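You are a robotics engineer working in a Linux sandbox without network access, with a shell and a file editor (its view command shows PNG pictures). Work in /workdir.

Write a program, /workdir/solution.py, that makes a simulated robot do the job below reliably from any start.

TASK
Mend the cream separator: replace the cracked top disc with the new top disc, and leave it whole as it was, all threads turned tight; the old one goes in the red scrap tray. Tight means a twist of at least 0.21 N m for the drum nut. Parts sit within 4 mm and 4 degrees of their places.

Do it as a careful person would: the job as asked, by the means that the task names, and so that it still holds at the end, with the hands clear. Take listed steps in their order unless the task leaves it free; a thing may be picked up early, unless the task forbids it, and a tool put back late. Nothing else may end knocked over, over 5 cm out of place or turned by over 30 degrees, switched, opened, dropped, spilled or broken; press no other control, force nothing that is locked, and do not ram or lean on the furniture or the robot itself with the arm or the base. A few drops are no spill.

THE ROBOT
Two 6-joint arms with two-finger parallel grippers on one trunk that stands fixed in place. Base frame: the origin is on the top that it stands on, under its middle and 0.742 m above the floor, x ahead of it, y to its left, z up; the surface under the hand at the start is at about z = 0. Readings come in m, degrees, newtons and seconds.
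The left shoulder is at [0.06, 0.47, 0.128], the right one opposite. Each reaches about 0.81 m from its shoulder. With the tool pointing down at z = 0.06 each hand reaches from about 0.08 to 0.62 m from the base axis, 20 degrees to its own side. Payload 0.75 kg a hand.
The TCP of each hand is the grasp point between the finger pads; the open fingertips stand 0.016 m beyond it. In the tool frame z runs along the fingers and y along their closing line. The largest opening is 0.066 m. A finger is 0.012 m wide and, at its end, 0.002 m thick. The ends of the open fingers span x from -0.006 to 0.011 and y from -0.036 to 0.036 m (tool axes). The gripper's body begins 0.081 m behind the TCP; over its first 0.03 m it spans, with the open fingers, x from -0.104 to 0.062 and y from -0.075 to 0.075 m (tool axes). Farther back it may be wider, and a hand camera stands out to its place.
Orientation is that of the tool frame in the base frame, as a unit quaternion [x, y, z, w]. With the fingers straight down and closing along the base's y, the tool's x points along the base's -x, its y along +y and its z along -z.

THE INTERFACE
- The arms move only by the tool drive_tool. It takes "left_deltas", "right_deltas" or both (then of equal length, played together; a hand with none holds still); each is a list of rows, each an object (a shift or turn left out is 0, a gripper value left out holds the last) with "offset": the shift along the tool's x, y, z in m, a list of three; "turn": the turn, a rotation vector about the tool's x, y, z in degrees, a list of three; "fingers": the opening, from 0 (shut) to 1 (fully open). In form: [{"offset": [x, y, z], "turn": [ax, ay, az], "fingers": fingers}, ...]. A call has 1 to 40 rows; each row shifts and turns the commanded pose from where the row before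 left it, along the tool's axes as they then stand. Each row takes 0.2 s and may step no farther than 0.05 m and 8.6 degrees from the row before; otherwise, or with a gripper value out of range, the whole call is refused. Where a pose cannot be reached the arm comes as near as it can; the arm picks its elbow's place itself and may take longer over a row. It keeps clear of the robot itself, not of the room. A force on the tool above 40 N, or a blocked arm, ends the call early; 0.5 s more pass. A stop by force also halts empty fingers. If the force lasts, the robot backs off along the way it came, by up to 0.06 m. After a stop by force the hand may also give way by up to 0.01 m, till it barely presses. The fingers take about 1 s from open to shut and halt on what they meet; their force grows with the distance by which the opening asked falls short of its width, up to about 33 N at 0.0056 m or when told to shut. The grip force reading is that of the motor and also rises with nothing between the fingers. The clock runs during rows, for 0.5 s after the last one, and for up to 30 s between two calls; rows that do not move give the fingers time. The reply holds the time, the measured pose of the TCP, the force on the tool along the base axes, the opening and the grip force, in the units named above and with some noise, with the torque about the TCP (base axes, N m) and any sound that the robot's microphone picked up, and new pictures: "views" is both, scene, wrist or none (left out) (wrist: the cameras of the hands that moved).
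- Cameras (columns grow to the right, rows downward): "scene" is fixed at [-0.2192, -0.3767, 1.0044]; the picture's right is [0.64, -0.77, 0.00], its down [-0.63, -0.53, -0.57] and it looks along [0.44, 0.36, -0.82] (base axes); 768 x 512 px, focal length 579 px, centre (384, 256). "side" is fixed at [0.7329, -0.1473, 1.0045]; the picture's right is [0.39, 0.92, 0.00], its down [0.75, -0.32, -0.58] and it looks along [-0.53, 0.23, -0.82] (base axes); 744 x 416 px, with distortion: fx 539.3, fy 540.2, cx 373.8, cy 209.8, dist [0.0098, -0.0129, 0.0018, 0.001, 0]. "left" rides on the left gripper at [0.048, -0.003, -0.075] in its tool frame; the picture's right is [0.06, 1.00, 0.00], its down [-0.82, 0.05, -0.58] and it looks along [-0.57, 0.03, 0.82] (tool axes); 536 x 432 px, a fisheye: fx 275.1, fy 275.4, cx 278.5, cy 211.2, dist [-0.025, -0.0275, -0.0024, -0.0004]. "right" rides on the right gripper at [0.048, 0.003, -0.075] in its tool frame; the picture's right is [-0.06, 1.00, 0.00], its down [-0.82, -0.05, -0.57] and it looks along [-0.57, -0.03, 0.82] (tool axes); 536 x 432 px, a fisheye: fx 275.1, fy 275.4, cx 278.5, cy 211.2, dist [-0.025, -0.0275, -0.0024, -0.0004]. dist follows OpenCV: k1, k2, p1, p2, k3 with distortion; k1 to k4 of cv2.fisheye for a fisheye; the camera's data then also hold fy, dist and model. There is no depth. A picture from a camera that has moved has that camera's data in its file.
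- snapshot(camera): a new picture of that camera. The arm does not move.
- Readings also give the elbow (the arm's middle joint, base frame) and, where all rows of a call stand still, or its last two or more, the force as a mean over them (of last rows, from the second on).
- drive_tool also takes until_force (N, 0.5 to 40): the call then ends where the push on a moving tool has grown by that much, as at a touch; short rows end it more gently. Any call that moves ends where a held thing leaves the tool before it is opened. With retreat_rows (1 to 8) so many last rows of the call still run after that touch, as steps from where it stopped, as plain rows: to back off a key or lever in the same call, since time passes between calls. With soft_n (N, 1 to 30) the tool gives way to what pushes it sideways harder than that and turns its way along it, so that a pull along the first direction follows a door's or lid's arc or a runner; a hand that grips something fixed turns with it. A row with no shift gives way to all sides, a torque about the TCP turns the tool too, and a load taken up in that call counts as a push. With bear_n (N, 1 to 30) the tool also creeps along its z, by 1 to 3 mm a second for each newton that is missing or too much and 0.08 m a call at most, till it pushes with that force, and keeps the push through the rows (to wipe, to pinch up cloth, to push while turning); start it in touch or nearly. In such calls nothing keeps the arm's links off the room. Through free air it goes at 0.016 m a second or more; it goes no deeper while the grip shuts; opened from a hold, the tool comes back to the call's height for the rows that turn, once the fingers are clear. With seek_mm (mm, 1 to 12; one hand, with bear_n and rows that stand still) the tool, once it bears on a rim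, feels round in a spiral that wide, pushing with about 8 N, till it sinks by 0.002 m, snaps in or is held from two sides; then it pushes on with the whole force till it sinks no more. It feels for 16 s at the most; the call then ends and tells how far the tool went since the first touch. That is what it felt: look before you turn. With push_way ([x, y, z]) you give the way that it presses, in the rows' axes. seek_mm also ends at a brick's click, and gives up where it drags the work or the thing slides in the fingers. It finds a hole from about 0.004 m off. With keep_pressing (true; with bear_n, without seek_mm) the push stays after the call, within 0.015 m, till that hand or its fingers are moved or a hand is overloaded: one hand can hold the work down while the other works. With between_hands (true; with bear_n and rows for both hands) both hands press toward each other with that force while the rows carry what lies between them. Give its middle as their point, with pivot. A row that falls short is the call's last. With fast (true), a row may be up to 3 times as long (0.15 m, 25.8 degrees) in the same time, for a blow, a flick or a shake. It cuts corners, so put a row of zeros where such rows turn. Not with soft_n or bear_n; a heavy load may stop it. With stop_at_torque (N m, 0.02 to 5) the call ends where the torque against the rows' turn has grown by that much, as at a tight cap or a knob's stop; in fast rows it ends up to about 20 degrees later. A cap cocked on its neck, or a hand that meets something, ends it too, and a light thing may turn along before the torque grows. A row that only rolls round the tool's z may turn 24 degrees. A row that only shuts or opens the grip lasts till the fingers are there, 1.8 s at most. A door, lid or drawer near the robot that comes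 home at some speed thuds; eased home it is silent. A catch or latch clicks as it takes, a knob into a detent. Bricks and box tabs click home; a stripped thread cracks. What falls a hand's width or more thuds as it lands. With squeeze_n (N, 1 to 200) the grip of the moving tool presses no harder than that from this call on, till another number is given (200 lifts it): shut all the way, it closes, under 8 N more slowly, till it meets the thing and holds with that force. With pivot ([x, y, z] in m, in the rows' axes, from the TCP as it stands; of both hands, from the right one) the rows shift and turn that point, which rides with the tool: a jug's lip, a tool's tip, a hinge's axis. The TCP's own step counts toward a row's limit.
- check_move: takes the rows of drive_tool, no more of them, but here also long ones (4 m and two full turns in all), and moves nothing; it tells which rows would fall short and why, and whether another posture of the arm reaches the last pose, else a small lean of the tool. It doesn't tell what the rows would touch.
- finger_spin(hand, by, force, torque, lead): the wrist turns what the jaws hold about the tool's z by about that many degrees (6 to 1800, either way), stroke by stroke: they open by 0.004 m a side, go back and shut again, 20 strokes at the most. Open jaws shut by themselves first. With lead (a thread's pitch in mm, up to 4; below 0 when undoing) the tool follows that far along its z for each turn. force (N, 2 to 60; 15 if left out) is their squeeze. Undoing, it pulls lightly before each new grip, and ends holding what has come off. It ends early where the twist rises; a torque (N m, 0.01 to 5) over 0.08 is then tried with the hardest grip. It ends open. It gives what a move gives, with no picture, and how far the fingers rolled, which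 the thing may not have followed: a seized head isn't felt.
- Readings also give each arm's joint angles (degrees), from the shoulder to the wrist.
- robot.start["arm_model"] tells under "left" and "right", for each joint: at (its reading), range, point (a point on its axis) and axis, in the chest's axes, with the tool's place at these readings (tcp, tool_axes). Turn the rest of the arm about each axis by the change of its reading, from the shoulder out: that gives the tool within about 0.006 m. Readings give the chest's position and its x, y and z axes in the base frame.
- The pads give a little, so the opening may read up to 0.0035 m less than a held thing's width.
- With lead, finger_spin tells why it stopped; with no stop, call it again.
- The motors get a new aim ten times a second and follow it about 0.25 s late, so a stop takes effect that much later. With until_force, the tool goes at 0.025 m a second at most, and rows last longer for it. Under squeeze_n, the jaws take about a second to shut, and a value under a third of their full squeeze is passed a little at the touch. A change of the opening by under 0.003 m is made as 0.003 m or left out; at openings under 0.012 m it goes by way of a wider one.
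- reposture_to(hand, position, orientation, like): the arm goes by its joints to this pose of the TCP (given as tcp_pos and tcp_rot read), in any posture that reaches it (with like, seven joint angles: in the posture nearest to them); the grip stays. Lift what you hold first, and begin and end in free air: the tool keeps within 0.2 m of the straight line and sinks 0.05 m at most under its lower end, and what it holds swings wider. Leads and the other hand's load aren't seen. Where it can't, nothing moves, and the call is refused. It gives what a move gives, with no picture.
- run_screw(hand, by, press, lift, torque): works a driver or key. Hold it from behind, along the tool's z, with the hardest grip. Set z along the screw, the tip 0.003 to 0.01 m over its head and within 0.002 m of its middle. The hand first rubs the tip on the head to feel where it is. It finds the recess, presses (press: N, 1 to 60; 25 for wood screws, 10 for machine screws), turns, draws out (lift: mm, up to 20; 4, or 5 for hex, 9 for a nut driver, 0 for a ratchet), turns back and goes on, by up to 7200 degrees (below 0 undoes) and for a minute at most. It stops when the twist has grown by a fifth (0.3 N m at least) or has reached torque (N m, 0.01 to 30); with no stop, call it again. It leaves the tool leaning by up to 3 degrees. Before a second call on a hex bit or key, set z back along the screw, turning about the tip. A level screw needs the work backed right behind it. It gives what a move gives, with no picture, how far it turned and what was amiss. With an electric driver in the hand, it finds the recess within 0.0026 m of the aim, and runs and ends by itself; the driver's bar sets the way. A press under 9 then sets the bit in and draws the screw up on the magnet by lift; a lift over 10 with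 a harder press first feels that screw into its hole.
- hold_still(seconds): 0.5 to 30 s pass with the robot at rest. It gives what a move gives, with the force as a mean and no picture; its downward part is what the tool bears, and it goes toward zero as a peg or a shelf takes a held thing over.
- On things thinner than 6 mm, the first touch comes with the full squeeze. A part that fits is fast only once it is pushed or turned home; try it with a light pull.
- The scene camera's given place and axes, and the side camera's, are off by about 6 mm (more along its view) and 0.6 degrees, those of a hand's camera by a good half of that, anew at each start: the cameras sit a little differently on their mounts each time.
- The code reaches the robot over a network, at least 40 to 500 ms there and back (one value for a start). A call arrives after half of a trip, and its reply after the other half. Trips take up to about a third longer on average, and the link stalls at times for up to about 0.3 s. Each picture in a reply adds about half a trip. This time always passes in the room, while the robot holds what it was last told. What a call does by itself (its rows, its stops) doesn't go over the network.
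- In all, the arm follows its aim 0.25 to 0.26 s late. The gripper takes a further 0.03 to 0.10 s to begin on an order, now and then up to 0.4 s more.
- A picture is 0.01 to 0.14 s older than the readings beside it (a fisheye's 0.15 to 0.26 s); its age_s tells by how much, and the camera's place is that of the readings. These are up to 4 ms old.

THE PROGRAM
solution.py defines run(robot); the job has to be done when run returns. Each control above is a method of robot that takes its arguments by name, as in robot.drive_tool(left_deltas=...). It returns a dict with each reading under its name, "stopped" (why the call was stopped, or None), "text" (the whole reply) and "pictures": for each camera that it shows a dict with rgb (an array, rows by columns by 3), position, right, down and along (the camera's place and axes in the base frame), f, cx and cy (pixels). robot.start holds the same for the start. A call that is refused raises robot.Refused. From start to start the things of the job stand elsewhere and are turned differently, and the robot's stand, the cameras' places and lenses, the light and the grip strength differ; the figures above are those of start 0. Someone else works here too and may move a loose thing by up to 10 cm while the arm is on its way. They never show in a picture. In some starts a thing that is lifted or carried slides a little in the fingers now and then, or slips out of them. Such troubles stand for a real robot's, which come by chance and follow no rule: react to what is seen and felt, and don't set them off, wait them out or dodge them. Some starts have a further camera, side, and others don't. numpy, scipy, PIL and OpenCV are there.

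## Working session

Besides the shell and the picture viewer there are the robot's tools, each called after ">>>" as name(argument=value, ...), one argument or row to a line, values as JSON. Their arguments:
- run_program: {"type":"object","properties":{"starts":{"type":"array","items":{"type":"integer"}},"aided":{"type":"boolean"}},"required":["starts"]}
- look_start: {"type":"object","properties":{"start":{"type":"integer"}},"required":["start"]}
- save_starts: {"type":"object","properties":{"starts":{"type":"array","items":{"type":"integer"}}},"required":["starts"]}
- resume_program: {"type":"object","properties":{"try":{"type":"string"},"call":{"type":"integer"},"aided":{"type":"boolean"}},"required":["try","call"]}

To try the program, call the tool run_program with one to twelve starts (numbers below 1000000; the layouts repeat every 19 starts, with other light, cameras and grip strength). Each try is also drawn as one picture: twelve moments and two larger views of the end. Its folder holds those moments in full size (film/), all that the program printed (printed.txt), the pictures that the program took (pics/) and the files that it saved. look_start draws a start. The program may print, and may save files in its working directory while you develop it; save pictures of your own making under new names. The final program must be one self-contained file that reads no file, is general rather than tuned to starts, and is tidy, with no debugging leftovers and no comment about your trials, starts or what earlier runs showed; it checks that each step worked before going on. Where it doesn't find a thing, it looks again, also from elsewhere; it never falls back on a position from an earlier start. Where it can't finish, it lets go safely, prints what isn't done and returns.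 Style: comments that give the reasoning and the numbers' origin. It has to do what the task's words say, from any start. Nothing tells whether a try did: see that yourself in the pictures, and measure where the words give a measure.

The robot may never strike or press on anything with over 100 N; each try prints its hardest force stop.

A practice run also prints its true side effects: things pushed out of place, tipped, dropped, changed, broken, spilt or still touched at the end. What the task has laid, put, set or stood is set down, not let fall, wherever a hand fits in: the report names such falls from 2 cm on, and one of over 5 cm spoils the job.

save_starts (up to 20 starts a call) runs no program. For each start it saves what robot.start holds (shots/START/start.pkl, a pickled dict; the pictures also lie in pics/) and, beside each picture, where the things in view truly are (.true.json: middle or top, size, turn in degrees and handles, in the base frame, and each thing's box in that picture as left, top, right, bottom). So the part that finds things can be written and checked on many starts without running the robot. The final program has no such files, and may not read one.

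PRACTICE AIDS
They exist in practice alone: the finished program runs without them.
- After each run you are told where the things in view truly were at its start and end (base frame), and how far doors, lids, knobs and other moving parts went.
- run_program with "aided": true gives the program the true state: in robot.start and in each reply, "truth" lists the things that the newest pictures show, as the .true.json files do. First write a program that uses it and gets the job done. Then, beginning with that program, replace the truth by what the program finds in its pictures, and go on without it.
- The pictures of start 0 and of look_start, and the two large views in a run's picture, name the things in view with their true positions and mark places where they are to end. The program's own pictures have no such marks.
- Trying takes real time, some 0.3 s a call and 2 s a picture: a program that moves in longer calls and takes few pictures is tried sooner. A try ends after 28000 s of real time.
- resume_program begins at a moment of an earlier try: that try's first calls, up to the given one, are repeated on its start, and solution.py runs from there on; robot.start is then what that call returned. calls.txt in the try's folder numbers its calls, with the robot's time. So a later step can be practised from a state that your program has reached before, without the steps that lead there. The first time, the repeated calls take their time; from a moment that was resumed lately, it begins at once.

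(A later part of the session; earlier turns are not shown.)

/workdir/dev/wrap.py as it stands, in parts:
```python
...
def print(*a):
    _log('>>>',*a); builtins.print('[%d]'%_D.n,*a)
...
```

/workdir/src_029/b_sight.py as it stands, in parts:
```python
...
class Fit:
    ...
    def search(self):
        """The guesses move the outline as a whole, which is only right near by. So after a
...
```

```bash
cd /workdir; for r in 024_start76767 025_start200012; do echo == $r; grep -B7 -A3 "above 40\|40 N" runs/$r/log.txt | sed -E 's/ T \[[^]]*\]//; s/  +/ /g' | cut -c1-290; done; python - <<'E'
import re,glob
for f in sorted(glob.glob('/workdir/runs/02[5-8]*/log.txt')):
    step='';
    for l in open(f):
        if l.lstrip().startswith('== '): step=l.split()[2:]
        m=re.search(r' F \[([^]]*)\]',l)
        if m:
            F=sum(float(x)**2 for x in m[1].split(','))**.5
            if F>24: print(f[14:-8],l.split()[0],step,round(F),m[1])
E
```

```text
== 024_start76767
 see hand True 21/0.70/n207/z3.2 old disc [ 267.6 -248.3 34.7] tilt 1.5 yaw -15.1 [err [-3. 1. 19.] tilt 0 yaw -99.0] 
 see hand True 26/0.67/n272/z0.8 tray [ 266.2 -250.2 11.7] tilt 0.1 yaw 89.7 [err [-4. -0. -0.] tilt 0 yaw -90.0] 
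 see hand False 11/0.66/n44/z1.4 11/0.66/n44/z0.7 PIPE yellow spout [ 426.3 -244.4 12.1] tilt 0.2 yaw -117.1 [err [-4. -0. -0.] tilt 0 yaw -119.0] seat -109.8
 PIPE TURN yellow spout 0 0.70
 see hand True 11/0.66/n44/z0.7 PIPE yellow spout [ 425.9 -244.4 12.2] tilt 0.2 yaw -117.7 [err [-5. -0. -0.] tilt 0 yaw -119.0] seat -109.8
 held rel aim [ 1.8 -1.8 22.9] [ 0.4 1.4 -104.8]
 miss [-1.8 -1.8 -3.9] 1.3 deg True
 335 512s r 7 d [7. 0.2 8.9] [ 0.5 -1.2 0.1] {'until_force': 10} -> [ 269.6 -244.2 72.4] F [0.1, -0.2, 37.5] op 23.4 32.6 j 2.5 stopped in row 3 (right hand): the force on the tool passed its limit at 40 N (the readings are from after the ['stops so far: 1, the hardest at 40 N']
 lower left 15.0
>>> The old disc is held up 15 mm above its place.
>>> Looking again, since the old disc doesn't go down.
 == 335 take_stock
 == 335 go_home left
 == 335 go_home right
 == 335 travel right 
 336 515s r 9 d [ -48.6 2.9 -137. ] [-0.3 0. -0.4] -> [ 268.6 -244. 212.5] F [0.1, 0.8, -1.2] op 23.1 33.5 j 1.2 ['stops so far: 1, the hardest at 40 N']
 337 516s r 2 d [-2.2 0.1 -5.2] [ 0.5 -0.7 0.1] -> [ 269.5 -243.4 219. ] F [0.7, -0.3, -1.6] op 23.1 32.6 j 1.7 ['stops so far: 1, the hardest at 40 N']
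 338 518s r 8 d [ 64.5 -158.6 -102.6] [ 5.7 16.3 33.9] -> [ 281.3 -428.1 299.4] F [-1.1, -0.3, -2.1] op 23.1 33.1 j -2.6 ['stops so far: 1, the hardest at 40 N']
 missing False 27/0.82/n116/z0.3 base [352.2 44.6 12.3] tilt 0.2 yaw 0.1
 missing False 17/0.78/n60/z1.2 tray [ 266.1 -250.4 11.7] tilt 0.1 yaw 89.6 [err [-4. -0. -0.] tilt 0 yaw -90.0]
 missing True -0/0.25/n47/z0.7 new disc [225.4 47.4 11.9] tilt 0.0 yaw 0.1 [err [ -48. 479. -249.] tilt 21 yaw 79.0]
--
 STOCK ['old disc'] 
 == 339 advance old disc new disc hood nut blue spout yellow spout bowl
 == 339 transfer old disc tray
 == 339 fetch old disc tray
 == 339 put right old disc tray 
 == 339 bring right old disc tray 
 == 339 travel right 
 340 522s r 8 d [-52.3 163.4 103.8] [ -5.2 -16.8 -34.1] -> [ 269.8 -246.7 221.3] F [0.2, -1.5, 1.4] op 23.1 32.9 j 1.7 ['stops so far: 1, the hardest at 40 N']
 see hand True 21/0.72/n204/z3.3 old disc [ 268.5 -254.4 180.4] tilt 1.5 yaw -16.0 [err [ -0. -3. 164.] tilt 0 yaw -101.0] 
 see hand True 15/0.68/n90/z2.4 tray [ 266.7 -250. 11.7] tilt 0.1 yaw 89.6 [err [-3. 0. -0.] tilt 0 yaw -90.0] 
 see hand True 16/0.88/n37/z0.7 PIPE yellow spout [ 426.6 -244. 12.2] tilt 0.2 yaw -117.5 [err [-4. 0. -0.] tilt 0 yaw -119.0] seat -109.8
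--
 FIND False 6/0.44/n47/z0.5 5/0.42/n42/z0.4 3/0.38/n46/z1.1 5/0.44/n47/z0.6 -1/0.21/n47/z0.2 new disc [225.7 47.7 11.9] tilt 0.0 yaw 0.2 [err [ -47. 302. -167.] tilt 2 yaw 112.0]
 missing False 18/0.86/n49/z0.2 hood [460. 145. 12.8] tilt 0.2 yaw 59.9 [err [-3. 0. 1.] tilt 0 yaw -33.0]
 missing False 11/0.91/n20/z0.2 nut [394. 186.3 12.7] tilt 0.2 yaw -59.7 [err [-3. -1. 1.] tilt 0 yaw 74.0]
 missing False 30/0.83/n154/z0.3 blue spout [259.8 235.5 12.1] tilt 0.2 yaw 120.3 [err [-4. -1. 0.] tilt 0 yaw 120.0]
 missing False -inf/0.00/n0/z0.0 yellow spout [ 426.6 -244. 12.2] tilt 0.2 yaw -117.5 [err [-4. 0. -0.] tilt 0 yaw -119.0]
 missing False 29/0.84/n131/z0.2 bowl [414.8 341.1 13.1] tilt 0.4 yaw 60.1 [err [-3. -0. 1.] tilt 0 yaw -30.0]
 see fixed True 6/0.78/n13/z0.1 PIPE blue spout [259.8 235.5 12.1] tilt 0.2 yaw 120.3 [err [-4. -1. 0.] tilt 0 yaw 120.0] seat 109.9
 343 526s r 6 d [ 49.7 1.9 127. ] [-0.7 -0.9 0.2] -> [ 269.5 -241.7 86.4] F [0.1, -0.2, 0.8] op 23.1 33.3 j 1.3 ['stops so far: 1, the hardest at 40 N']
 == 343 align right tray 
 344 527s r 2 d [ 8.5 -1.6 12.9] [0.1 0.2 0.4] -> [ 270.2 -241.6 76.1] F [-1.9, -1.8, 13.1] op 23.1 33.5 j 2.0 ['stops so far: 1, the hardest at 40 N']
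 345 528s r 2 d [ 3.2 -0.9 -1.3] [ 0. 0.8 -0.2] -> [ 269.3 -243.1 75.9] F [1.9, 3.4, 9.5] op 23.1 32.6 j 1.2 ['stops so far: 1, the hardest at 40 N']
 see hand True 27/0.73/n204/z1.0 old disc [ 267.5 -248.5 35.7] tilt 0.6 yaw -15.1 [err [-4. 0. 20.] tilt 0 yaw -100.0] 
 see hand True 27/0.71/n275/z2.0 tray [ 266.5 -250.3 11.7] tilt 0.2 yaw 89.6 [err [-3. -0. -0.] tilt 0 yaw -90.0] 
 see hand False 11/0.68/n45/z1.5 12/0.69/n45/z1.4 PIPE yellow spout [ 426.6 -244.1 12.2] tilt 0.2 yaw -117.4 [err [-4. 0. -0.] tilt 0 yaw -119.0] seat -109.8
 PIPE TURN yellow spout 0 0.62
 see hand True 12/0.69/n45/z1.4 PIPE yellow spout [ 426.3 -244. 12.2] tilt 0.2 yaw -116.7 [err [-4. 0. -0.] tilt 0 yaw -119.0] seat -109.8
 held rel aim [ 2.1 -1.1 22.8] [ -0.4 -0.9 -104.7]
 miss [-1.1 -2.1 -3.8] 0.9 deg True
 347 530s r 7 d [ 5.7 -1.3 9.4] [-0.2 0.7 0.5] {'until_force': 10} -> [ 269.8 -243. 76. ] F [1.3, -0.6, 4.5] op 23.1 32.7 j 1.2 stopped in row 4 (right hand): the force on the tool changed by as much as was asked; the commanded pose now l ['stops so far: 1, the hardest at 40 N']
 lower left 18.8
>>> The old disc is held up 19 mm above its place.
>>> Looking again, since the old disc doesn't go down.
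 == 347 take_stock
 == 347 go_home left
 == 347 go_home right
 == 347 travel right 
 348 533s r 9 d [ -55.2 3.5 -130.3] [-0.4 0. -0.4] -> [ 268.4 -243.2 210.1] F [-0.2, 0.1, -0.9] op 23.1 32.9 j 1.2 ['stops so far: 1, the hardest at 40 N']
 349 534s r 2 d [-3.6 0.6 -6.3] [-0.1 -1.4 -0.2] -> [ 268.6 -241.6 218.2] F [1.5, 0.9, -0.7] op 23.1 32.9 j 0.4 ['stops so far: 1, the hardest at 40 N']
 350 536s r 8 d [ 61.8 -158.8 -107.9] [ 7.3 19.3 34.9] -> [ 280. -427.9 300.1] F [-1.1, -0.1, -2.3] op 23.1 33.1 j -2.4 ['stops so far: 1, the hardest at 40 N']
 missing False 27/0.83/n116/z0.3 base [352.4 44.8 12.3] tilt 0.2 yaw 0.1
 missing False 17/0.77/n59/z1.1 tray [ 266.3 -250.6 11.7] tilt 0.2 yaw 89.5 [err [-4. -1. -0.] tilt 0 yaw -90.0]
 missing True -0/0.27/n47/z1.5 new disc [225.6 47.7 11.9] tilt 0.0 yaw 0.2 [err [ -46. 479. -250.] tilt 21 yaw 79.0]
--
 STOCK ['old disc'] 
 == 351 advance old disc new disc hood nut blue spout yellow spout bowl
 == 351 transfer old disc tray
 == 351 fetch old disc tray
 == 351 put right old disc tray 
 == 351 bring right old disc tray 
 == 351 travel right 
 352 540s r 8 d [-51.5 161. 107.3] [ -5.8 -17. -34.4] -> [ 270.4 -247.7 217.2] F [1.1, 0.2, 1.1] op 23.1 32.8 j 0.6 ['stops so far: 1, the hardest at 40 N']
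 see hand True 27/0.72/n203/z0.7 old disc [ 269.3 -254.8 176.7] tilt 0.6 yaw -15.7 [err [ 0. -5. 160.] tilt 0 yaw -100.0] 
 see hand True 16/0.68/n89/z2.0 tray [ 266.7 -250.3 11.7] tilt 0.2 yaw 89.5 [err [-3. -0. -0.] tilt 0 yaw -90.0] 
 see hand True 15/0.87/n37/z1.1 PIPE yellow spout [ 426.6 -243.8 12.4] tilt 0.2 yaw -117.2 [err [-4. 0. -0.] tilt 0 yaw -119.0] seat -109.8
--
 FIND False 2/0.33/n47/z0.2 6/0.54/n38/z1.6 5/0.42/n46/z1.0 4/0.45/n46/z1.9 5/0.42/n47/z0.4 new disc [225.7 47.8 11.9] tilt 0.0 yaw 0.2 [err [ -47. 302. -162.] tilt 1 yaw 112.0]
 missing False 18/0.86/n49/z0.2 hood [459.9 145.1 12.8] tilt 0.2 yaw 59.9 [err [-3. 0. 1.] tilt 0 yaw -33.0]
 missing False 10/0.91/n20/z0.2 nut [393.9 186.4 12.7] tilt 0.2 yaw -59.7 [err [-3. -1. 1.] tilt 0 yaw 74.0]
 missing False 30/0.83/n154/z0.3 blue spout [259.8 235.6 12. ] tilt 0.2 yaw 120.3 [err [-4. -1. 0.] tilt 0 yaw 120.0]
 missing False -inf/0.00/n0/z0.0 yellow spout [ 426.6 -243.8 12.4] tilt 0.2 yaw -117.2 [err [-4. 0. -0.] tilt 0 yaw -119.0]
 missing False 29/0.84/n131/z0.2 bowl [414.7 341.2 13.1] tilt 0.4 yaw 60.1 [err [-3. -0. 1.] tilt 0 yaw -30.0]
 see fixed True 6/0.78/n13/z0.1 PIPE blue spout [259.8 235.6 12. ] tilt 0.2 yaw 120.3 [err [-4. -1. 0.] tilt 0 yaw 120.0] seat 109.9
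 355 544s r 6 d [ 48.5 2.1 123. ] [-0.3 -0.3 0.3] -> [ 267.3 -243.4 85.2] F [-0.2, -0.1, 0.9] op 23.1 33.2 j 1.7 ['stops so far: 1, the hardest at 40 N']
 == 355 align right tray 
 356 545s r 2 d [ 5.6 -2.4 13.2] [ 0.1 -0.1 0.1] -> [ 270.8 -242.7 75.6] F [-2.9, -1.2, 12.2] op 23.1 33.3 j 0.9 ['stops so far: 1, the hardest at 40 N']
 see hand True 28/0.74/n203/z0.6 old disc [ 269.2 -247.9 36. ] tilt 1.0 yaw -15.1 [err [-3. -0. 20.] tilt 0 yaw -100.0] 
 see hand True 25/0.68/n278/z1.9 tray [ 266.7 -250.3 11.7] tilt 0.2 yaw 89.6 [err [-3. -0. -0.] tilt 0 yaw -90.0] 
 see hand False 12/0.67/n45/z0.7 12/0.68/n45/z0.7 PIPE yellow spout [ 426.6 -243.7 12.4] tilt 0.2 yaw -117.2 [err [-4. 0. -0.] tilt 0 yaw -119.0] seat -109.8
 PIPE TURN yellow spout 0 0.65
 see hand True 12/0.68/n45/z0.7 PIPE yellow spout [ 426.4 -243.7 12.4] tilt 0.2 yaw -116.9 [err [-4. 1. -0.] tilt 0 yaw -119.0] seat -109.8
 held rel aim [ 2.7 -2.5 22.9] [ -0.1 -1.4 -104.7]
 miss [-2.6 -2.7 -3.9] 1.2 deg True
 358 548s r 7 d [ 6.8 -0.4 9. ] [-0.1 1.1 0.4] {'until_force': 10} -> [ 272.5 -241.2 75.9] F [0.4, 0.0, 4.1] op 23.1 32.7 j 1.3 stopped in row 5 (right hand): the force on the tool changed by as much as was asked; the commanded pose now l ['stops so far: 1, the hardest at 40 N']
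 lower left 18.6
>>> The old disc is held up 19 mm above its place.
>>> Looking again, since the old disc doesn't go down.
== 358 leave
 359 549s l 2 d [0 0 0] [0 0 0] 0.8484848484848485 -> [287.6 439.2 298. ] F [0.3, -0.8, 0.7] op 56.0 0.0 j 2.6 ['stops so far: 1, the hardest at 40 N']
 == 359 go_home left
 == 359 travel right 
 360 552s r 9 d [ -56.9 3.6 -129.7] [-0.4 0. -0.4] -> [ 271.9 -242. 209.6] F [0.6, 1.0, -2.2] op 23.1 32.7 j 0.6 ['stops so far: 1, the hardest at 40 N']
 361 552s r 2 d [-3.9 1.5 -6.5] [-0.1 -1.3 0.2] -> [ 272.3 -240.9 217.4] F [0.3, 0.3, -1.4] op 23.1 32.6 j 0.4 ['stops so far: 1, the hardest at 40 N']
 362 555s r 7 d [-118.9 105.7 50.2] [ -5.9 1.9 -14.3] -> [264.2 -74.3 226.1] F [-1.9, -2.2, -1.0] op 23.1 32.8 j 1.8 ['stops so far: 1, the hardest at 40 N']
 363 563s r 40 d [30.6 -1.1 73. ] [0.2 0. 0.3] {'until_force': 10} -> [261.8 -72.6 152.3] F [0.9, 1.0, 1.3] op 23.1 33.2 j 2.2 ['stops so far: 1, the hardest at 40 N']
 364 572s r 40 d [30.5 -1. 73. ] [0.2 0. 0.1] {'until_force': 10} -> [261. -72.4 73.9] F [0.2, 0.5, 0.9] op 23.1 33.0 j 2.5 ['stops so far: 1, the hardest at 40 N']
 365 575s r 10 d [ 6.9 -0.2 16.4] [ 0. 0. -0.] {'until_force': 10} -> [261. -72.7 56.6] F [1.2, 0.6, 0.7] op 23.1 32.9 j 2.6 ['stops so far: 1, the hardest at 40 N']
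 366 577s r 6 d [ 2.6 -4.8 6.8] [0.6 0.4 0.4] {'until_force': 10} -> [262. -71.7 54.8] F [1.5, 0.2, 1.6] op 23.1 32.8 j 3.3 stopped in row 6 (right hand): the force on the tool changed by as much as was asked; the commanded pose now l ['stops so far: 1, the hardest at 40 N']
 lower left 12.8
 367 578s r 2 d [0 0 0] [0 0 0] 0.6969696969696969 -> [261.7 -71.6 54.8] F [-0.5, 0.4, -0.6] op 46.2 0.0 j 3.2 ['stops so far: 1, the hardest at 40 N']
 == 367 go_home right
 == 367 travel right 
 368 580s r 8 d [ -55.9 2.7 -128. ] [-0.3 0. -0.3] -> [261. -73.3 185. ] F [0.0, -0.3, -1.9] op 46.2 0.0 j 2.8 ['stops so far: 1, the hardest at 40 N']
 369 581s r 2 d [-5.2 1.4 -8.1] [-0.3 -1.2 -0.3] -> [261.2 -71. 194.6] F [0.9, 1.9, -0.6] op 46.2 0.1 j 2.0 ['stops so far: 1, the hardest at 40 N']
 370 585s r 14 d [ 187.3 -262.5 -169.2] [ 8.6 19.1 49.8] -> [ 278.5 -428.5 292.5] F [0.2, 0.2, -2.2] op 46.2 0.1 j -2.8 ['stops so far: 1, the hardest at 40 N']
>>> Not done, as these aren't in place: old disc, new disc, hood, nut, blue spout, yellow spout, bowl.
== 025_start200012
 see hand False 4/0.71/n9/z0.1 PIPE yellow spout [267.7 118.9 10.7] tilt 0.5 yaw -150.5 seat -109.8
 held rel aim [-0.6 -0.4 18.5] [-0.3 -0.8 84.3]
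 miss [0.6 0.4 0.5] 0.8 deg True
 404 614s r 4 d [ 1.4 -0.5 4.9] [-0. -0.8 -0.1] {'until_force': 10} -> [361.8 -54. 177. ] F [-2.5, -3.7, -2.3] op 27.0 33.2 j -148.6 
 405 615s r 5 d [0.7 1. 6.5] [-0.1 -0.3 -0.1] {'until_force': 10} -> [362.3 -53.1 173.6] F [-1.5, -0.1, -1.4] op 27.0 32.9 j -148.6 stopped in row 5 (right hand): the force on the tool changed by as much as was asked; the commanded pose now l 
 406 616s r 3 d [-0.4 1.8 3.3] [-0.1 0.1 -0. ] {'until_force': 10} -> [362.3 -53.2 173.5] F [2.0, 3.6, 8.0] op 27.0 32.7 j -148.6 
 407 618s r 3 d [-0.4 1.7 3.1] [-0.1 0.1 -0. ] {'until_force': 10} -> [362.1 -53.5 173.5] F [4.2, 6.5, 9.7] op 27.0 33.1 j -148.6 
 408 619s r 3 d [-0.2 1.6 3.1] [-0.6 -0.9 0.1] {'until_force': 10} -> [362.2 -54.5 171.4] F [3.0, 3.4, 3.2] op 26.6 33.0 j -148.9 stopped in row 3 (right hand): the force on the tool passed its limit at 40 N (the readings are from after the ['stops so far: 1, the hardest at 40 N']
 lower left 0.9
 see hand True 18/0.89/n87/z4.1 nut [358.9 -53.9 154.3] tilt 0.9 yaw 84.6 
 see hand True 51/0.77/n276/z1.3 base [360. -54.5 12.2] tilt 0.3 yaw -0.1 
 PIPE TURN yellow spout 3 0.31
 held rel aim [-0.7 -0.2 9.8] [-0.1 -0.9 84.6]
 == 409 leave_on_thread right
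 == 409 stroke right 
 410 625s r 26 d [0. 0. 1.5] [ 0. 0. 300.] {'stop_at_torque': 0.25} -> [359.3 -53.3 169.8] F [0.8, 1.3, -1.5] op 27.4 33.0 j 150.7 ['stops so far: 1, the hardest at 40 N']
 see hand True 72/0.77/n367/z2.8 base [360. -54.3 12.2] tilt 0.3 yaw -0.1 
 see hand True 8/0.68/n27/z0.8 11/0.81/n27/z0.8 PIPE yellow spout [267.7 118.9 10.7] tilt 0.5 yaw -149.3 seat -109.8
 nut [359. -53.6 153. ] tilt 0.3 yaw 0.0
 NUT 8.8 True 0.02
 == 411 grip_nut right 
 412 627s r 2 d [0 0 0] [0 0 0] 0.6969696969696969 -> [359.8 -54. 169.8] F [0.9, 3.1, 1.7] op 46.2 0.1 j 151.4 ['stops so far: 1, the hardest at 40 N']
 413 631s r 16 d [0. 0. 0.] [ 0. 0. -301.4] -> [361.8 -54.8 170.5] F [2.3, 2.5, 1.2] op 46.2 0.0 j -149.9 ['stops so far: 1, the hardest at 40 N']
 == 413 align right nut 
 414 632s r 2 d [-3.7 0.6 0.5] [0.2 4.3 1.1] -> [358.8 -56.4 161.6] F [2.5, 4.7, 1.0] op 46.2 0.0 j -148.6 ['stops so far: 1, the hardest at 40 N']
 415 633s r 2 d [-0.4 1. -9.7] [0.4 1. 0.5] -> [358.8 -57.6 172.4] F [3.2, 4.5, 1.4] op 46.2 0.1 j -148.1 ['stops so far: 1, the hardest at 40 N']
 see hand True 84/0.80/n437/z1.7 base [359.8 -54. 12.2] tilt 0.3 yaw -0.1 
 nut [359.1 -53.4 152.8] tilt 0.3 yaw 0.0
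 miss [-0.6 2.1 -1.4] 0.5 deg False
 417 635s r 2 d [ 0.2 -2.1 -0. ] [ 0.6 0.1 -0. ] -> [358.1 -57.2 172.8] F [1.0, 0.2, -0.9] op 46.2 0.0 j -147.9 ['stops so far: 1, the hardest at 40 N']
 see hand True 86/0.81/n437/z1.7 base [359.6 -54. 12.2] tilt 0.3 yaw -0.1 
 nut [358.8 -53.4 152.7] tilt 0.3 yaw -0.0
 miss [ 0.1 1.6 -1.8] 0.4 deg False
 419 636s r 2 d [ 0.7 -1.4 -0. ] [ 0.4 0.2 -0. ] -> [358.5 -56.2 173.1] F [1.0, 0.2, 0.1] op 46.2 0.0 j -147.8 ['stops so far: 1, the hardest at 40 N']
 see hand True 86/0.81/n435/z1.2 base [359.7 -53.9 12.2] tilt 0.3 yaw -0.1 
 nut [359. -53.3 152.6] tilt 0.3 yaw -0.0
 miss [-0.3 0.5 -2.2] 0.8 deg True
 == 420 shut right nut
 421 638s r 2 d [0 0 0] [0 0 0] 0.0 -> [358.2 -56. 173.4] F [-1.0, -1.9, -0.4] op 28.5 32.8 j -147.8 ['stops so far: 1, the hardest at 40 N']
 == 421 stroke right 
 422 644s r 26 d [0. 0. 1.5] [ 0. 0. 300.] {'stop_at_torque': 0.25} -> [358.2 -54.4 172.1] F [1.8, 2.5, 0.4] op 27.0 33.2 j 151.6 ['stops so far: 1, the hardest at 40 N']
 see hand True 77/0.79/n360/z1.5 base [359.9 -53.8 12.2] tilt 0.3 yaw -0.1 
 see hand True 9/0.75/n28/z1.8 PIPE yellow spout [267.8 118.9 10.7] tilt 0.5 yaw -149.5 seat -109.8
< truncated lines 165-549 >
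...109.8 
 see hand True 82/0.85/n280/z0.6 base [360.1 -54.4 12.3] tilt 0.3 yaw -0.1 
 see hand False 12/0.61/n55/z0.4 11/0.60/n55/z0.5 PIPE yellow spout [359.6 -55.4 115.5] tilt 0.4 yaw -109.8 seat -109.8
 PIPE TURN yellow spout 0 1.00
 see hand False 11/0.60/n55/z0.5 PIPE yellow spout [359.6 -55.4 115.5] tilt 0.4 yaw -109.8 seat -109.8
 held rel aim [1.4 0.3 0.2] [ 0. -0.1 0. ]
 miss [ 0.2 1.4 -0.2] 0.1 deg False
 603 940s r 2 d [-0.7 -0.7 0. ] [ 0.2 -0.2 -0.1] -> [311.8 -97.5 156. ] F [-0.2, 0.4, 6.8] op 2.6 33.1 j -86.9 ['stops so far: 1, the hardest at 40 N']
 604 941s r 2 d [-0. 1.5 -0. ] [-0.4 -0. 0. ] -> [311.8 -97.5 156. ] F [0.0, 0.1, 4.5] op 2.6 33.1 j -86.9 ['stops so far: 1, the hardest at 40 N']
 605 942s r 2 d [-0. 1.5 -0. ] [-0.4 -0. 0. ] -> [311. -98.5 155.9] F [0.6, 1.0, 1.8] op 2.6 33.3 j -87.4 ['stops so far: 1, the hardest at 40 N']
 see hand True 38/0.84/n322/z0.3 yellow spout [359.5 -54.5 116.1] tilt 0.1 yaw -109.3 
 see hand True 81/0.84/n283/z1.1 base [360. -54.4 12.3] tilt 0.3 yaw -0.1 
 see hand False 11/0.61/n56/z1.0 11/0.61/n56/z1.0 PIPE yellow spout [359.6 -54.6 115.8] tilt 0.1 yaw -109.3 seat -109.8
 PIPE TURN yellow spout 0 1.00
 see hand True 11/0.61/n56/z1.0 PIPE yellow spout [359.7 -54.6 115.7] tilt 0.2 yaw -109.6 seat -109.8
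 held rel aim [0.6 0.1 0.4] [-0. 0.2 0.2]
 miss [ 0.2 0.6 -0.4] 0.3 deg True
 lower left 0.3
 == 606 let_go right yellow spout 
 607 944s r 2 d [0 0 0] [0 0 0] 0.30303030303030304 -> [311. -99.3 155.4] F [0.3, 0.4, 0.8] op 19.6 0.0 j -87.4 ['stops so far: 1, the hardest at 40 N']
 == 607 travel right 
 608 946s r 3 d [-16. 1.6 -36.3] [0.2 0.1 0.3] -> [ 310.1 -100.7 181.8] F [-0.4, 0.3, -0.8] op 19.6 0.1 j -84.1 ['stops so far: 1, the hardest at 40 N']
 609 947s r 2 d [ -5.7 -1.1 -12.2] [ 1.6 -0.1 -0.8] -> [312.1 -98.3 195.2] F [0.8, 0.9, -1.3] op 19.6 0.1 j -83.9 ['stops so far: 1, the hardest at 40 N']
 610 948s r 2 d [2. 0.6 3.6] [-0.1 -0.1 -0. ] -> [312.9 -97.7 195.5] F [2.3, 2.6, 0.8] op 19.6 0.1 j -83.9 ['stops so far: 1, the hardest at 40 N']
 see hand True 124/0.85/n772/z1.1 base [360.1 -54.4 12.3] tilt 0.3 yaw -0.1 
 see hand True 10/0.84/n22/z0.4 PIPE yellow spout [359.6 -54.8 115.2] tilt 0.4 yaw -109.3 rel [ 0.9 0. -0.1] [ 0. -0.1 0.4] seat -109.8
 yellow spout [359.6 -54.8 115.2] tilt 0.4 yaw -109.3
 see hand True 42/0.86/n498/z0.1 yellow spout [359.6 -54.8 115.2] tilt 0.4 yaw -109.3 rel [ 0.9 -0. -0.1] [ 0.1 -0.1 0.4] 
 == 611 take_stock
 == 611 go_home left
 == 611 go_home right
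 == 611 travel right 
 612 954s r 24 d [ 265. -26.9 -133.6] [ 18.3 11.7 120.1] -> [ 276.8 -438.6 293.3] F [2.3, 0.7, 0.8] op 19.6 0.1 j 0.6 ['stops so far: 1, the hardest at 40 N']
 missing False 87/0.81/n368/z0.6 82/0.77/n337/z0.5 base [360.1 -54.4 12.3] tilt 0.3 yaw -0.1
 missing False 37/0.76/n145/z1.4 42/0.84/n134/z0.5 tray [ 276. -352. 11.3] tilt 0.1 yaw 89.8
 missing False 29/0.79/n165/z0.6 22/0.75/n95/z0.6 bowl [ 441.2 -354. 13.9] tilt 0.5 yaw -60.0
--
 see fixed True 9/0.87/n20/z1.1 PIPE yellow spout [359.8 -54.5 115.1] tilt 0.3 yaw -109.4 rel [ 0.7 -0. -0.2] [0. 0. 0.4] seat -109.7
 STOCK ['bowl'] new disc [-0.3 -0.3 -0.1] [-0. -0. 15.1] | hood [-0.1 -0. -0.1] [-0.1 0.1 14.9] | nut [-0. 0. -0.] [ 0.1 -0.2 -0. ] | blue spout [-1.4 0.5 -0.3] [-0.1 0.2 0.3] | yellow spout [ 0.7 -0. -0.2] [0. 0. 0.4]
 == 614 advance bowl
 == 614 transfer bowl 
 == 614 fetch bowl 
 == 614 pick right bowl 
 == 614 reach right bowl 
 615 956s r 2 d [0 0 0] [0 0 0] 0.3333333333333333 -> [ 276.7 -439.3 293.1] F [2.5, 0.9, 0.8] op 22.6 0.0 j 0.8 ['stops so far: 1, the hardest at 40 N']
 == 615 travel right 
 616 958s r 8 d [-156.7 83.7 90.7] [ 10.5 -2.4 -36.2] -> [ 387.4 -306.8 195.8] F [-1.6, -1.3, -0.7] op 22.6 0.2 j -9.4 ['stops so far: 1, the hardest at 40 N']
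 see hand True 38/0.86/n327/z1.5 bowl [ 441. -354. 14.] tilt 0.5 yaw -60.0 
 618 960s r 3 d [-5.2 10.2 38.4] [ 0.3 -1. -0.7] -> [ 390.7 -300.8 161.2] F [0.3, -0.7, 0.7] op 22.6 0.1 j -8.0 ['stops so far: 1, the hardest at 40 N']
 see hand True 39/0.84/n352/z0.5 bowl [ 440.9 -354.1 14. ] tilt 0.5 yaw -60.0 
 == 619 align right bowl 
 620 966s r 23 d [ 1.5 9.2 41.8] [-0.5 0.5 -0.1] {'until_force': 10} -> [ 388.5 -301. 118.5] F [0.2, 0.8, 0.8] op 22.6 0.0 j -6.7 ['stops so far: 1, the hardest at 40 N']
 see hand True 38/0.85/n335/z0.9 bowl [ 441. -354. 14.] tilt 0.5 yaw -60.0 
 miss [ 0.5 -1.2 -2.4] 0.3 deg True
 622 970s r 13 d [ 0. 3.7 23.1] [-0.2 0. 0.1] {'until_force': 10} -> [ 388.5 -302.3 95.4] F [0.3, -1.0, 1.7] op 22.6 0.2 j -5.9 ['stops so far: 1, the hardest at 40 N']
 623 971s r 6 d [-0.5 1.8 8.4] [-0. 0. -0.1] {'until_force': 10} -> [ 388.5 -302.4 86.2] F [-0.2, 0.0, 1.1] op 22.6 0.0 j -5.3 ['stops so far: 1, the hardest at 40 N']
 lower left -0.5
 == 623 align right bowl 
 see hand True 35/0.82/n292/z0.6 bowl [ 441. -354. 14.] tilt 0.5 yaw -60.0 
 miss [ 0.4 0.3 -0.1] 0.3 deg True
 == 624 shut right bowl
 625 973s r 2 d [0 0 0] [0 0 0] 0.0 -> [ 388.5 -302.7 84.9] F [-0.9, 0.7, -0.5] op 1.5 33.3 j -5.3 ['stops so far: 1, the hardest at 40 N']
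 == 625 take_up right bowl
 == 625 lift right bowl board
 626 975s r 5 d [ 0.7 -6.5 -29.2] [0.1 0.1 0.2] -> [ 385.3 -304.5 103.3] F [0.5, 0.1, -2.7] op 1.5 33.1 j -6.8 ['stops so far: 1, the hardest at 40 N']
 see hand True 31/0.82/n221/z2.2 bowl [ 438.2 -358.9 37.2] tilt 4.9 yaw -59.8 
 == 627 travel right 
 628 978s r 9 d [ 7.6 -30.1 -145.5] [0.1 0.3 1.3] -> [ 385. -304.8 250.9] F [1.4, 1.0, -3.8] op 1.5 33.0 j -10.9 ['stops so far: 1, the hardest at 40 N']
 629 979s r 2 d [-3.3 -4.5 -1.3] [-4.9 -0.8 -0.2] -> [ 387.9 -306.1 260.4] F [-1.3, -1.1, -3.1] op 1.5 32.8 j -14.0 ['stops so far: 1, the hardest at 40 N']
 == 629 put right bowl 
 == 629 bring right bowl 
 == 629 travel right 
 630 982s r 11 d [-182. 157.9 -17.4] [ 0.7 -4.3 -59. ] -> [290.9 -76.4 255. ] F [-2.3, -2.9, -3.8] op 1.5 32.4 j -41.9 ['stops so far: 1, the hardest at 40 N']
 see hand True 34/0.83/n221/z0.3 bowl [360.5 -58.3 184.3] tilt 0.9 yaw -0.1 
 see hand True 30/0.81/n82/z1.3 base [360.2 -54.3 12.3] tilt 0.3 yaw -0.2 
 see hand True 12/0.87/n27/z0.4 PIPE yellow spout [359.6 -54.6 115.1] tilt 0.3 yaw -109.3 rel [ 0.8 -0.1 -0.2] [0. 0. 0.4] seat -109.8
 held rel aim [ 1.2 -5.3 29.3] [-0.7 -0.1 0.2]
 == 631 align right 
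 632 983s r 2 d [-4.7 0. -0.1] [ 0.1 -0.7 0.2] -> [291.7 -73.3 254.7] F [-2.3, -2.6, -3.4] op 1.5 33.1 j -41.9 ['stops so far: 1, the hardest at 40 N']
 633 984s r 2 d [-1.1 1.4 -0. ] [-0.4 -0.3 -0.1] -> [290.6 -71. 254.6] F [-1.8, -3.3, -4.2] op 1.5 33.4 j -41.4 ['stops so far: 1, the hardest at 40 N']
 634 985s r 2 d [ 0.6 0.7 -0. ] [-0.2 0.2 0. ] -> [290.5 -71. 254.6] F [-0.5, -1.6, -2.1] op 1.5 33.4 j -41.5 ['stops so far: 1, the hardest at 40 N']
 635 986s r 2 d [ 0.7 0.6 -0. ] [-0.2 0.2 0. ] -> [290.4 -70.9 254.5] F [-0.4, 0.2, -0.5] op 1.5 33.1 j -41.4 ['stops so far: 1, the hardest at 40 N']
 636 987s r 2 d [ 0.8 0.6 -0. ] [-0.2 0.2 0.1] -> [289.1 -71.6 254.2] F [-1.5, -2.0, -2.3] op 1.5 32.9 j -41.4 ['stops so far: 1, the hardest at 40 N']
 see hand True 35/0.84/n221/z0.0 bowl [358. -54.1 182.9] tilt 0.9 yaw -0.5 
 see hand True 35/0.84/n91/z0.7 base [360.1 -54.4 12.3] tilt 0.3 yaw -0.2 
 see hand True 11/0.88/n23/z0.5 PIPE yellow spout [359.5 -54.7 115.1] tilt 0.3 yaw -109.3 rel [ 0.8 -0.1 -0.2] [ 0. -0. 0.5] seat -109.8
 held rel aim [-1.6 -0.4 27.5] [-0.4 0.9 -0.1]
 miss [1.6 0.4 1.8] 0.9 deg False
 638 989s r 2 d [-0. -1.1 0. ] [ 0.3 -0. 0. ] -> [290.3 -71.9 254.4] F [0.2, 0.2, -1.3] op 1.5 32.8 j -41.4 ['stops so far: 1, the hardest at 40 N']
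 see hand True 34/0.83/n221/z0.0 bowl [359.3 -54.1 183.1] tilt 0.8 yaw -0.6 
 see hand True 39/0.86/n106/z1.2 base [359.8 -54.4 12.3] tilt 0.3 yaw -0.2 
 see hand True 11/0.85/n23/z0.5 PIPE yellow spout [359.2 -54.6 115.1] tilt 0.3 yaw -109.3 rel [ 0.8 -0.1 -0.2] [ 0. -0. 0.5] seat -109.8
 held rel aim [ 0.2 -0.5 27.7] [-0.4 0.5 -0.2]
 miss [-0.2 0.5 1.6] 0.7 deg True
 640 991s r 5 d [-0.2 1.4 7.2] [ 0.6 -0.3 -0.2] {'until_force': 10} -> [290.6 -69.4 239.8] F [1.2, 3.5, -1.1] op 1.5 33.0 j -41.2 ['stops so far: 1, the hardest at 40 N']
 lower left 0.0
 == 640 align right 
 641 992s r 2 d [ 1.5 1.2 -0. ] [-0.3 0.4 0.1] -> [290.4 -69.8 239.6] F [1.6, 2.9, 0.2] op 1.5 33.2 j -41.2 ['stops so far: 1, the hardest at 40 N']
 642 993s r 2 d [ 1.2 1. -0. ] [-0.3 0.3 0.1] -> [288.6 -73.2 239.3] F [-0.9, -0.6, -2.9] op 1.5 33.4 j -41.2 ['stops so far: 1, the hardest at 40 N']
 643 994s r 2 d [-0.5 -0.3 1.8] [ 1.4 -1.3 -0.2] -> [289.9 -72. 235. ] F [2.0, 5.1, 0.1] op 1.5 32.7 j -40.9 ['stops so far: 1, the hardest at 40 N']
 644 995s r 2 d [ 0.9 0.5 -5.8] [ 0.1 -0.3 -0.3] -> [288.9 -72.7 238.4] F [-0.2, 0.4, -3.1] op 1.5 32.9 j -41.2 ['stops so far: 1, the hardest at 40 N']
 see hand True 33/0.82/n221/z0.1 bowl [358.6 -54.4 167.5] tilt 0.6 yaw -0.3 
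 see hand True 30/0.89/n68/z1.0 base [359.7 -54.2 12.3] tilt 0.3 yaw -0.2 
 see hand True 11/0.86/n22/z0.3 PIPE yellow spout [359.1 -54.5 115.1] tilt 0.3 yaw -109.3 rel [ 0.8 -0.1 -0.2] [ 0. -0. 0.5] seat -109.8
 held rel aim [-0.7 -1.3 12.2] [-0.4 0.1 -0. ]
 miss [0.7 1.3 2.8] 0.4 deg False
 646 996s r 2 d [-0.8 -0.7 -0. ] [ 0.2 -0.2 -0.1] -> [288.8 -72.5 239.2] F [0.1, -0.4, -2.1] op 1.5 33.1 j -41.2 ['stops so far: 1, the hardest at 40 N']
 see hand True 34/0.82/n222/z0.1 bowl [358.7 -54.6 168.7] tilt 0.5 yaw -0.4 
 see hand True 31/0.89/n70/z0.7 base [359.8 -54.1 12.3] tilt 0.3 yaw -0.2 
 see hand True 10/0.85/n22/z0.7 PIPE yellow spout [359.2 -54.5 115.1] tilt 0.3 yaw -109.2 rel [ 0.8 -0.1 -0.2] [ 0. -0. 0.5] seat -109.8
 held rel aim [-0.8 -1.2 13.4] [-0.2 0.1 -0.1]
 miss [0.8 1.2 1.6] 0.2 deg False
 648 998s r 2 d [-0.7 -0.7 -0. ] [ 0.2 -0.2 -0. ] -> [289.1 -71.8 241.2] F [-0.5, -1.1, -3.3] op 1.5 32.3 j -41.4 ['stops so far: 1, the hardest at 40 N']
 see hand True 34/0.83/n221/z0.1 bowl [359. -53.4 170.9] tilt 0.3 yaw -0.3 
 see hand True 38/0.87/n96/z1.2 base [359.8 -54.5 12.3] tilt 0.3 yaw -0.2 
 see hand True 10/0.84/n22/z0.9 PIPE yellow spout [359.1 -54.7 115.1] tilt 0.3 yaw -109.2 rel [ 0.8 -0.1 -0.2] [ 0. -0. 0.5] seat -109.8
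 held rel aim [-0.4 0.5 15.7] [0.1 0. 0.2]
 miss [ 0.4 -0.5 -0.7] 0.2 deg True
 650 1000s r 5 d [-0. 0.5 7.9] [0. 0.1 0.1] {'until_force': 10} -> [289.6 -70.7 233.8] F [2.7, 5.5, -0.3] op 1.5 32.9 j -41.4 ['stops so far: 1, the hardest at 40 N']
 651 1002s r 6 d [1.4 1.9 8.2] [-0.1 0.3 0.2] {'until_force': 10} -> [289. -73.5 226.6] F [-0.3, 0.0, -2.3] op 1.5 32.8 j -40.8 ['stops so far: 1, the hardest at 40 N']
 lower left 1.0
 == 651 align right 
 see hand True 34/0.83/n222/z0.0 bowl [359.5 -55.1 156.7] tilt 0.4 yaw -0.5 
 see hand True 31/0.89/n67/z0.5 base [359.8 -54.4 12.3] tilt 0.3 yaw -0.2 
 see hand True 10/0.88/n21/z0.4 PIPE yellow spout [359.1 -54.5 115.1] tilt 0.3 yaw -109.1 rel [ 0.8 -0.2 -0.2] [ 0. -0. 0.6] seat -109.8
 held rel aim [ 0.1 -1.5 1.6] [ 0.2 -0.3 -0.2]
 miss [-0.1 1.5 -1.6] 0.4 deg False
 653 1004s r 2 d [-1. -0.2 -0. ] [ 0. -0.3 -0.1] -> [288.8 -73.5 227. ] F [0.0, 0.5, -2.8] op 1.5 33.4 j -40.8 ['stops so far: 1, the hardest at 40 N']
 see hand True 34/0.83/n221/z0.1 bowl [359.3 -55. 157.3] tilt 0.4 yaw -0.5 
 see hand True 33/0.91/n68/z0.4 base [359.8 -54.3 12.3] tilt 0.3 yaw -0.2 
 see hand True 10/0.88/n21/z0.6 PIPE yellow spout [359.1 -54.4 115.1] tilt 0.3 yaw -109.2 rel [ 0.7 -0.2 -0.2] [ 0. -0. 0.6] seat -109.8
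 held rel aim [-0.1 -1.4 2.2] [ 0.2 -0.2 -0.2]
 miss [ 0.1 1.4 -2.2] 0.4 deg False
 655 1005s r 2 d [-0.9 -0.3 -0. ] [ 0.1 -0.3 -0.1] -> [289.8 -72. 227.4] F [1.3, 3.3, -0.2] op 1.5 33.3 j -40.9 ['stops so far: 1, the hardest at 40 N']
 656 1006s r 2 d [0.4 0.8 0.7] [-0.8 0.7 -0.1] {'until_force': 10} -> [287.4 -73.5 228.5] F [-0.7, -0.7, -3.0] op 1.5 33.0 j -40.9 ['stops so far: 1, the hardest at 40 N']
 657 1007s r 3 d [-0.6 -1.8 2. ] [ 0. 0.5 -0. ] {'until_force': 10} -> [288.8 -73.3 231.5] F [-1.6, -3.4, -2.9] op 1.5 33.2 j -41.0 ['stops so far: 1, the hardest at 40 N']
 658 1009s r 4 d [-0.8 -0. 4.8] [-0.4 0.2 -0.1] {'until_force': 10} -> [288.9 -72.3 227.3] F [-1.6, -2.5, -2.6] op 1.5 32.9 j -41.3 ['stops so far: 1, the hardest at 40 N']
 see hand True 34/0.83/n221/z0.0 bowl [358.3 -53.5 157. ] tilt 0.3 yaw -0.1 
 see hand True 30/0.86/n72/z1.8 base [359.6 -54.5 12.3] tilt 0.3 yaw -0.2 
 see hand True 9/0.86/n21/z1.2 PIPE yellow spout [358.9 -54.3 115.1] tilt 0.3 yaw -109.2 rel [ 0.5 -0.3 -0.2] [ 0. -0. 0.6] seat -109.8
 held rel aim [-0.6 0.5 1.9] [0.1 0. 0.3]
 miss [ 0.6 -0.5 -1.9] 0.4 deg True
 660 1010s r 2 d [-0.1 -0.3 1.9] [0. 0.2 0.3] {'until_force': 10} -> [288.8 -71.9 226.6] F [-1.1, -1.0, -1.3] op 1.5 32.6 j -41.1 ['stops so far: 1, the hardest at 40 N']
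 lower left 1.3
 == 660 let_go right bowl 
 661 1012s r 2 d [0 0 0] [0 0 0] 0.3333333333333333 -> [288.9 -71.8 226.5] F [0.1, -1.4, 0.1] op 21.5 0.0 j -41.1 ['stops so far: 1, the hardest at 40 N']
 == 661 travel right 
 662 1013s r 4 d [ 1.7 -4.2 -41. ] [-0.1 -0. 0.5] -> [288.6 -71.3 268. ] F [-1.3, -3.0, -2.6] op 21.5 0.0 j -41.4 ['stops so far: 1, the hardest at 40 N']
 663 1014s r 2 d [0.2 0.2 4.1] [-0. 0.2 -0.2] -> [289.2 -70.5 264.2] F [0.7, 0.7, 1.2] op 21.5 0.1 j -41.4 ['stops so far: 1, the hardest at 40 N']
 see hand True 59/0.86/n395/z2.0 base [359.7 -54.6 12.3] tilt 0.3 yaw -0.2 
 see hand True 9/0.88/n19/z1.2 PIPE yellow spout [359.1 -54.4 115.1] tilt 0.3 yaw -109.1 rel [ 0.4 -0.4 -0.2] [ 0. -0. 0.7] seat -109.8
 bowl [359. -53.7 155.4] tilt 0.3 yaw -0.3
 see hand True 39/0.86/n353/z0.2 bowl [359. -53.7 155.4] tilt 0.3 yaw -0.3 rel [-0.4 0.4 0.1] [ 0.1 -0.1 0.1] 
 == 664 take_stock
 == 664 go_home left
 == 664 go_home right
 == 664 travel right 
 665 1020s r 21 d [ 301.7 -132.6 -17. ] [-4.8 4.4 94.4] -> [ 281.5 -436.8 293.4] F [1.2, 0.5, 0.8] op 21.5 0.0 j 1.5 ['stops so far: 1, the hardest at 40 N']
 missing False 76/0.83/n313/z1.8 72/0.82/n281/z1.2 base [359.8 -54.7 12.3] tilt 0.3 yaw -0.2
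 missing False 37/0.76/n145/z1.3 42/0.83/n137/z0.5 tray [ 276. -352.1 11.3] tilt 0.1 yaw 89.8
 see fixed True 15/0.91/n31/z0.8 PIPE blue spout [359.7 -55.8 82.1] tilt 0.6 yaw 110.0 rel [-1. 0.2 -0.3] [-0.1 0.3 -0.2] seat 110.1
 see fixed True 6/0.86/n12/z0.9 PIPE yellow spout [359.3 -54.5 115. ] tilt 0.3 yaw -109.1 rel [ 0.3 -0.4 -0.3] [ 0. -0. 0.6] seat -109.8
 see fixed True 9/0.89/n19/z0.8 PIPE yellow spout [359.4 -54.2 115. ] tilt 0.3 yaw -109.1 rel [ 0.3 -0.4 -0.3] [ 0. -0. 0.7] seat -109.8
 STOCK [] new disc [-0.3 -0.3 -0.1] [-0. -0. 15.1] | hood [-0.1 -0. -0.1] [-0.1 0.1 14.9] | nut [-0. 0. -0.] [ 0.1 -0.2 -0. ] | blue spout [-1. 0.2 -0.3] [-0.1 0.2 0.2] | yellow spout [ 0.3 -0.4 -0.3] [ 0. -0. 0.7] | bowl [-0.4 0.4 0.1] [ 0.1 -0.1 0.1]
== 667 leave
 668 1022s l 2 d [0 0 0] [0 0 0] 0.30303030303030304 -> [276.1 431.7 296.5] F [-0.3, 1.2, 0.4] op 20.4 0.0 j -3.0 ['stops so far: 1, the hardest at 40 N']
 == 668 go_home left
 669 1023s r 2 d [0 0 0] [0 0 0] 0.3333333333333333 -> [ 281. -437.2 292.9] F [1.3, 0.1, 1.2] op 21.5 0.0 j 1.6 ['stops so far: 1, the hardest at 40 N']
 == 669 go_home right
>>> The separator is mended.
```

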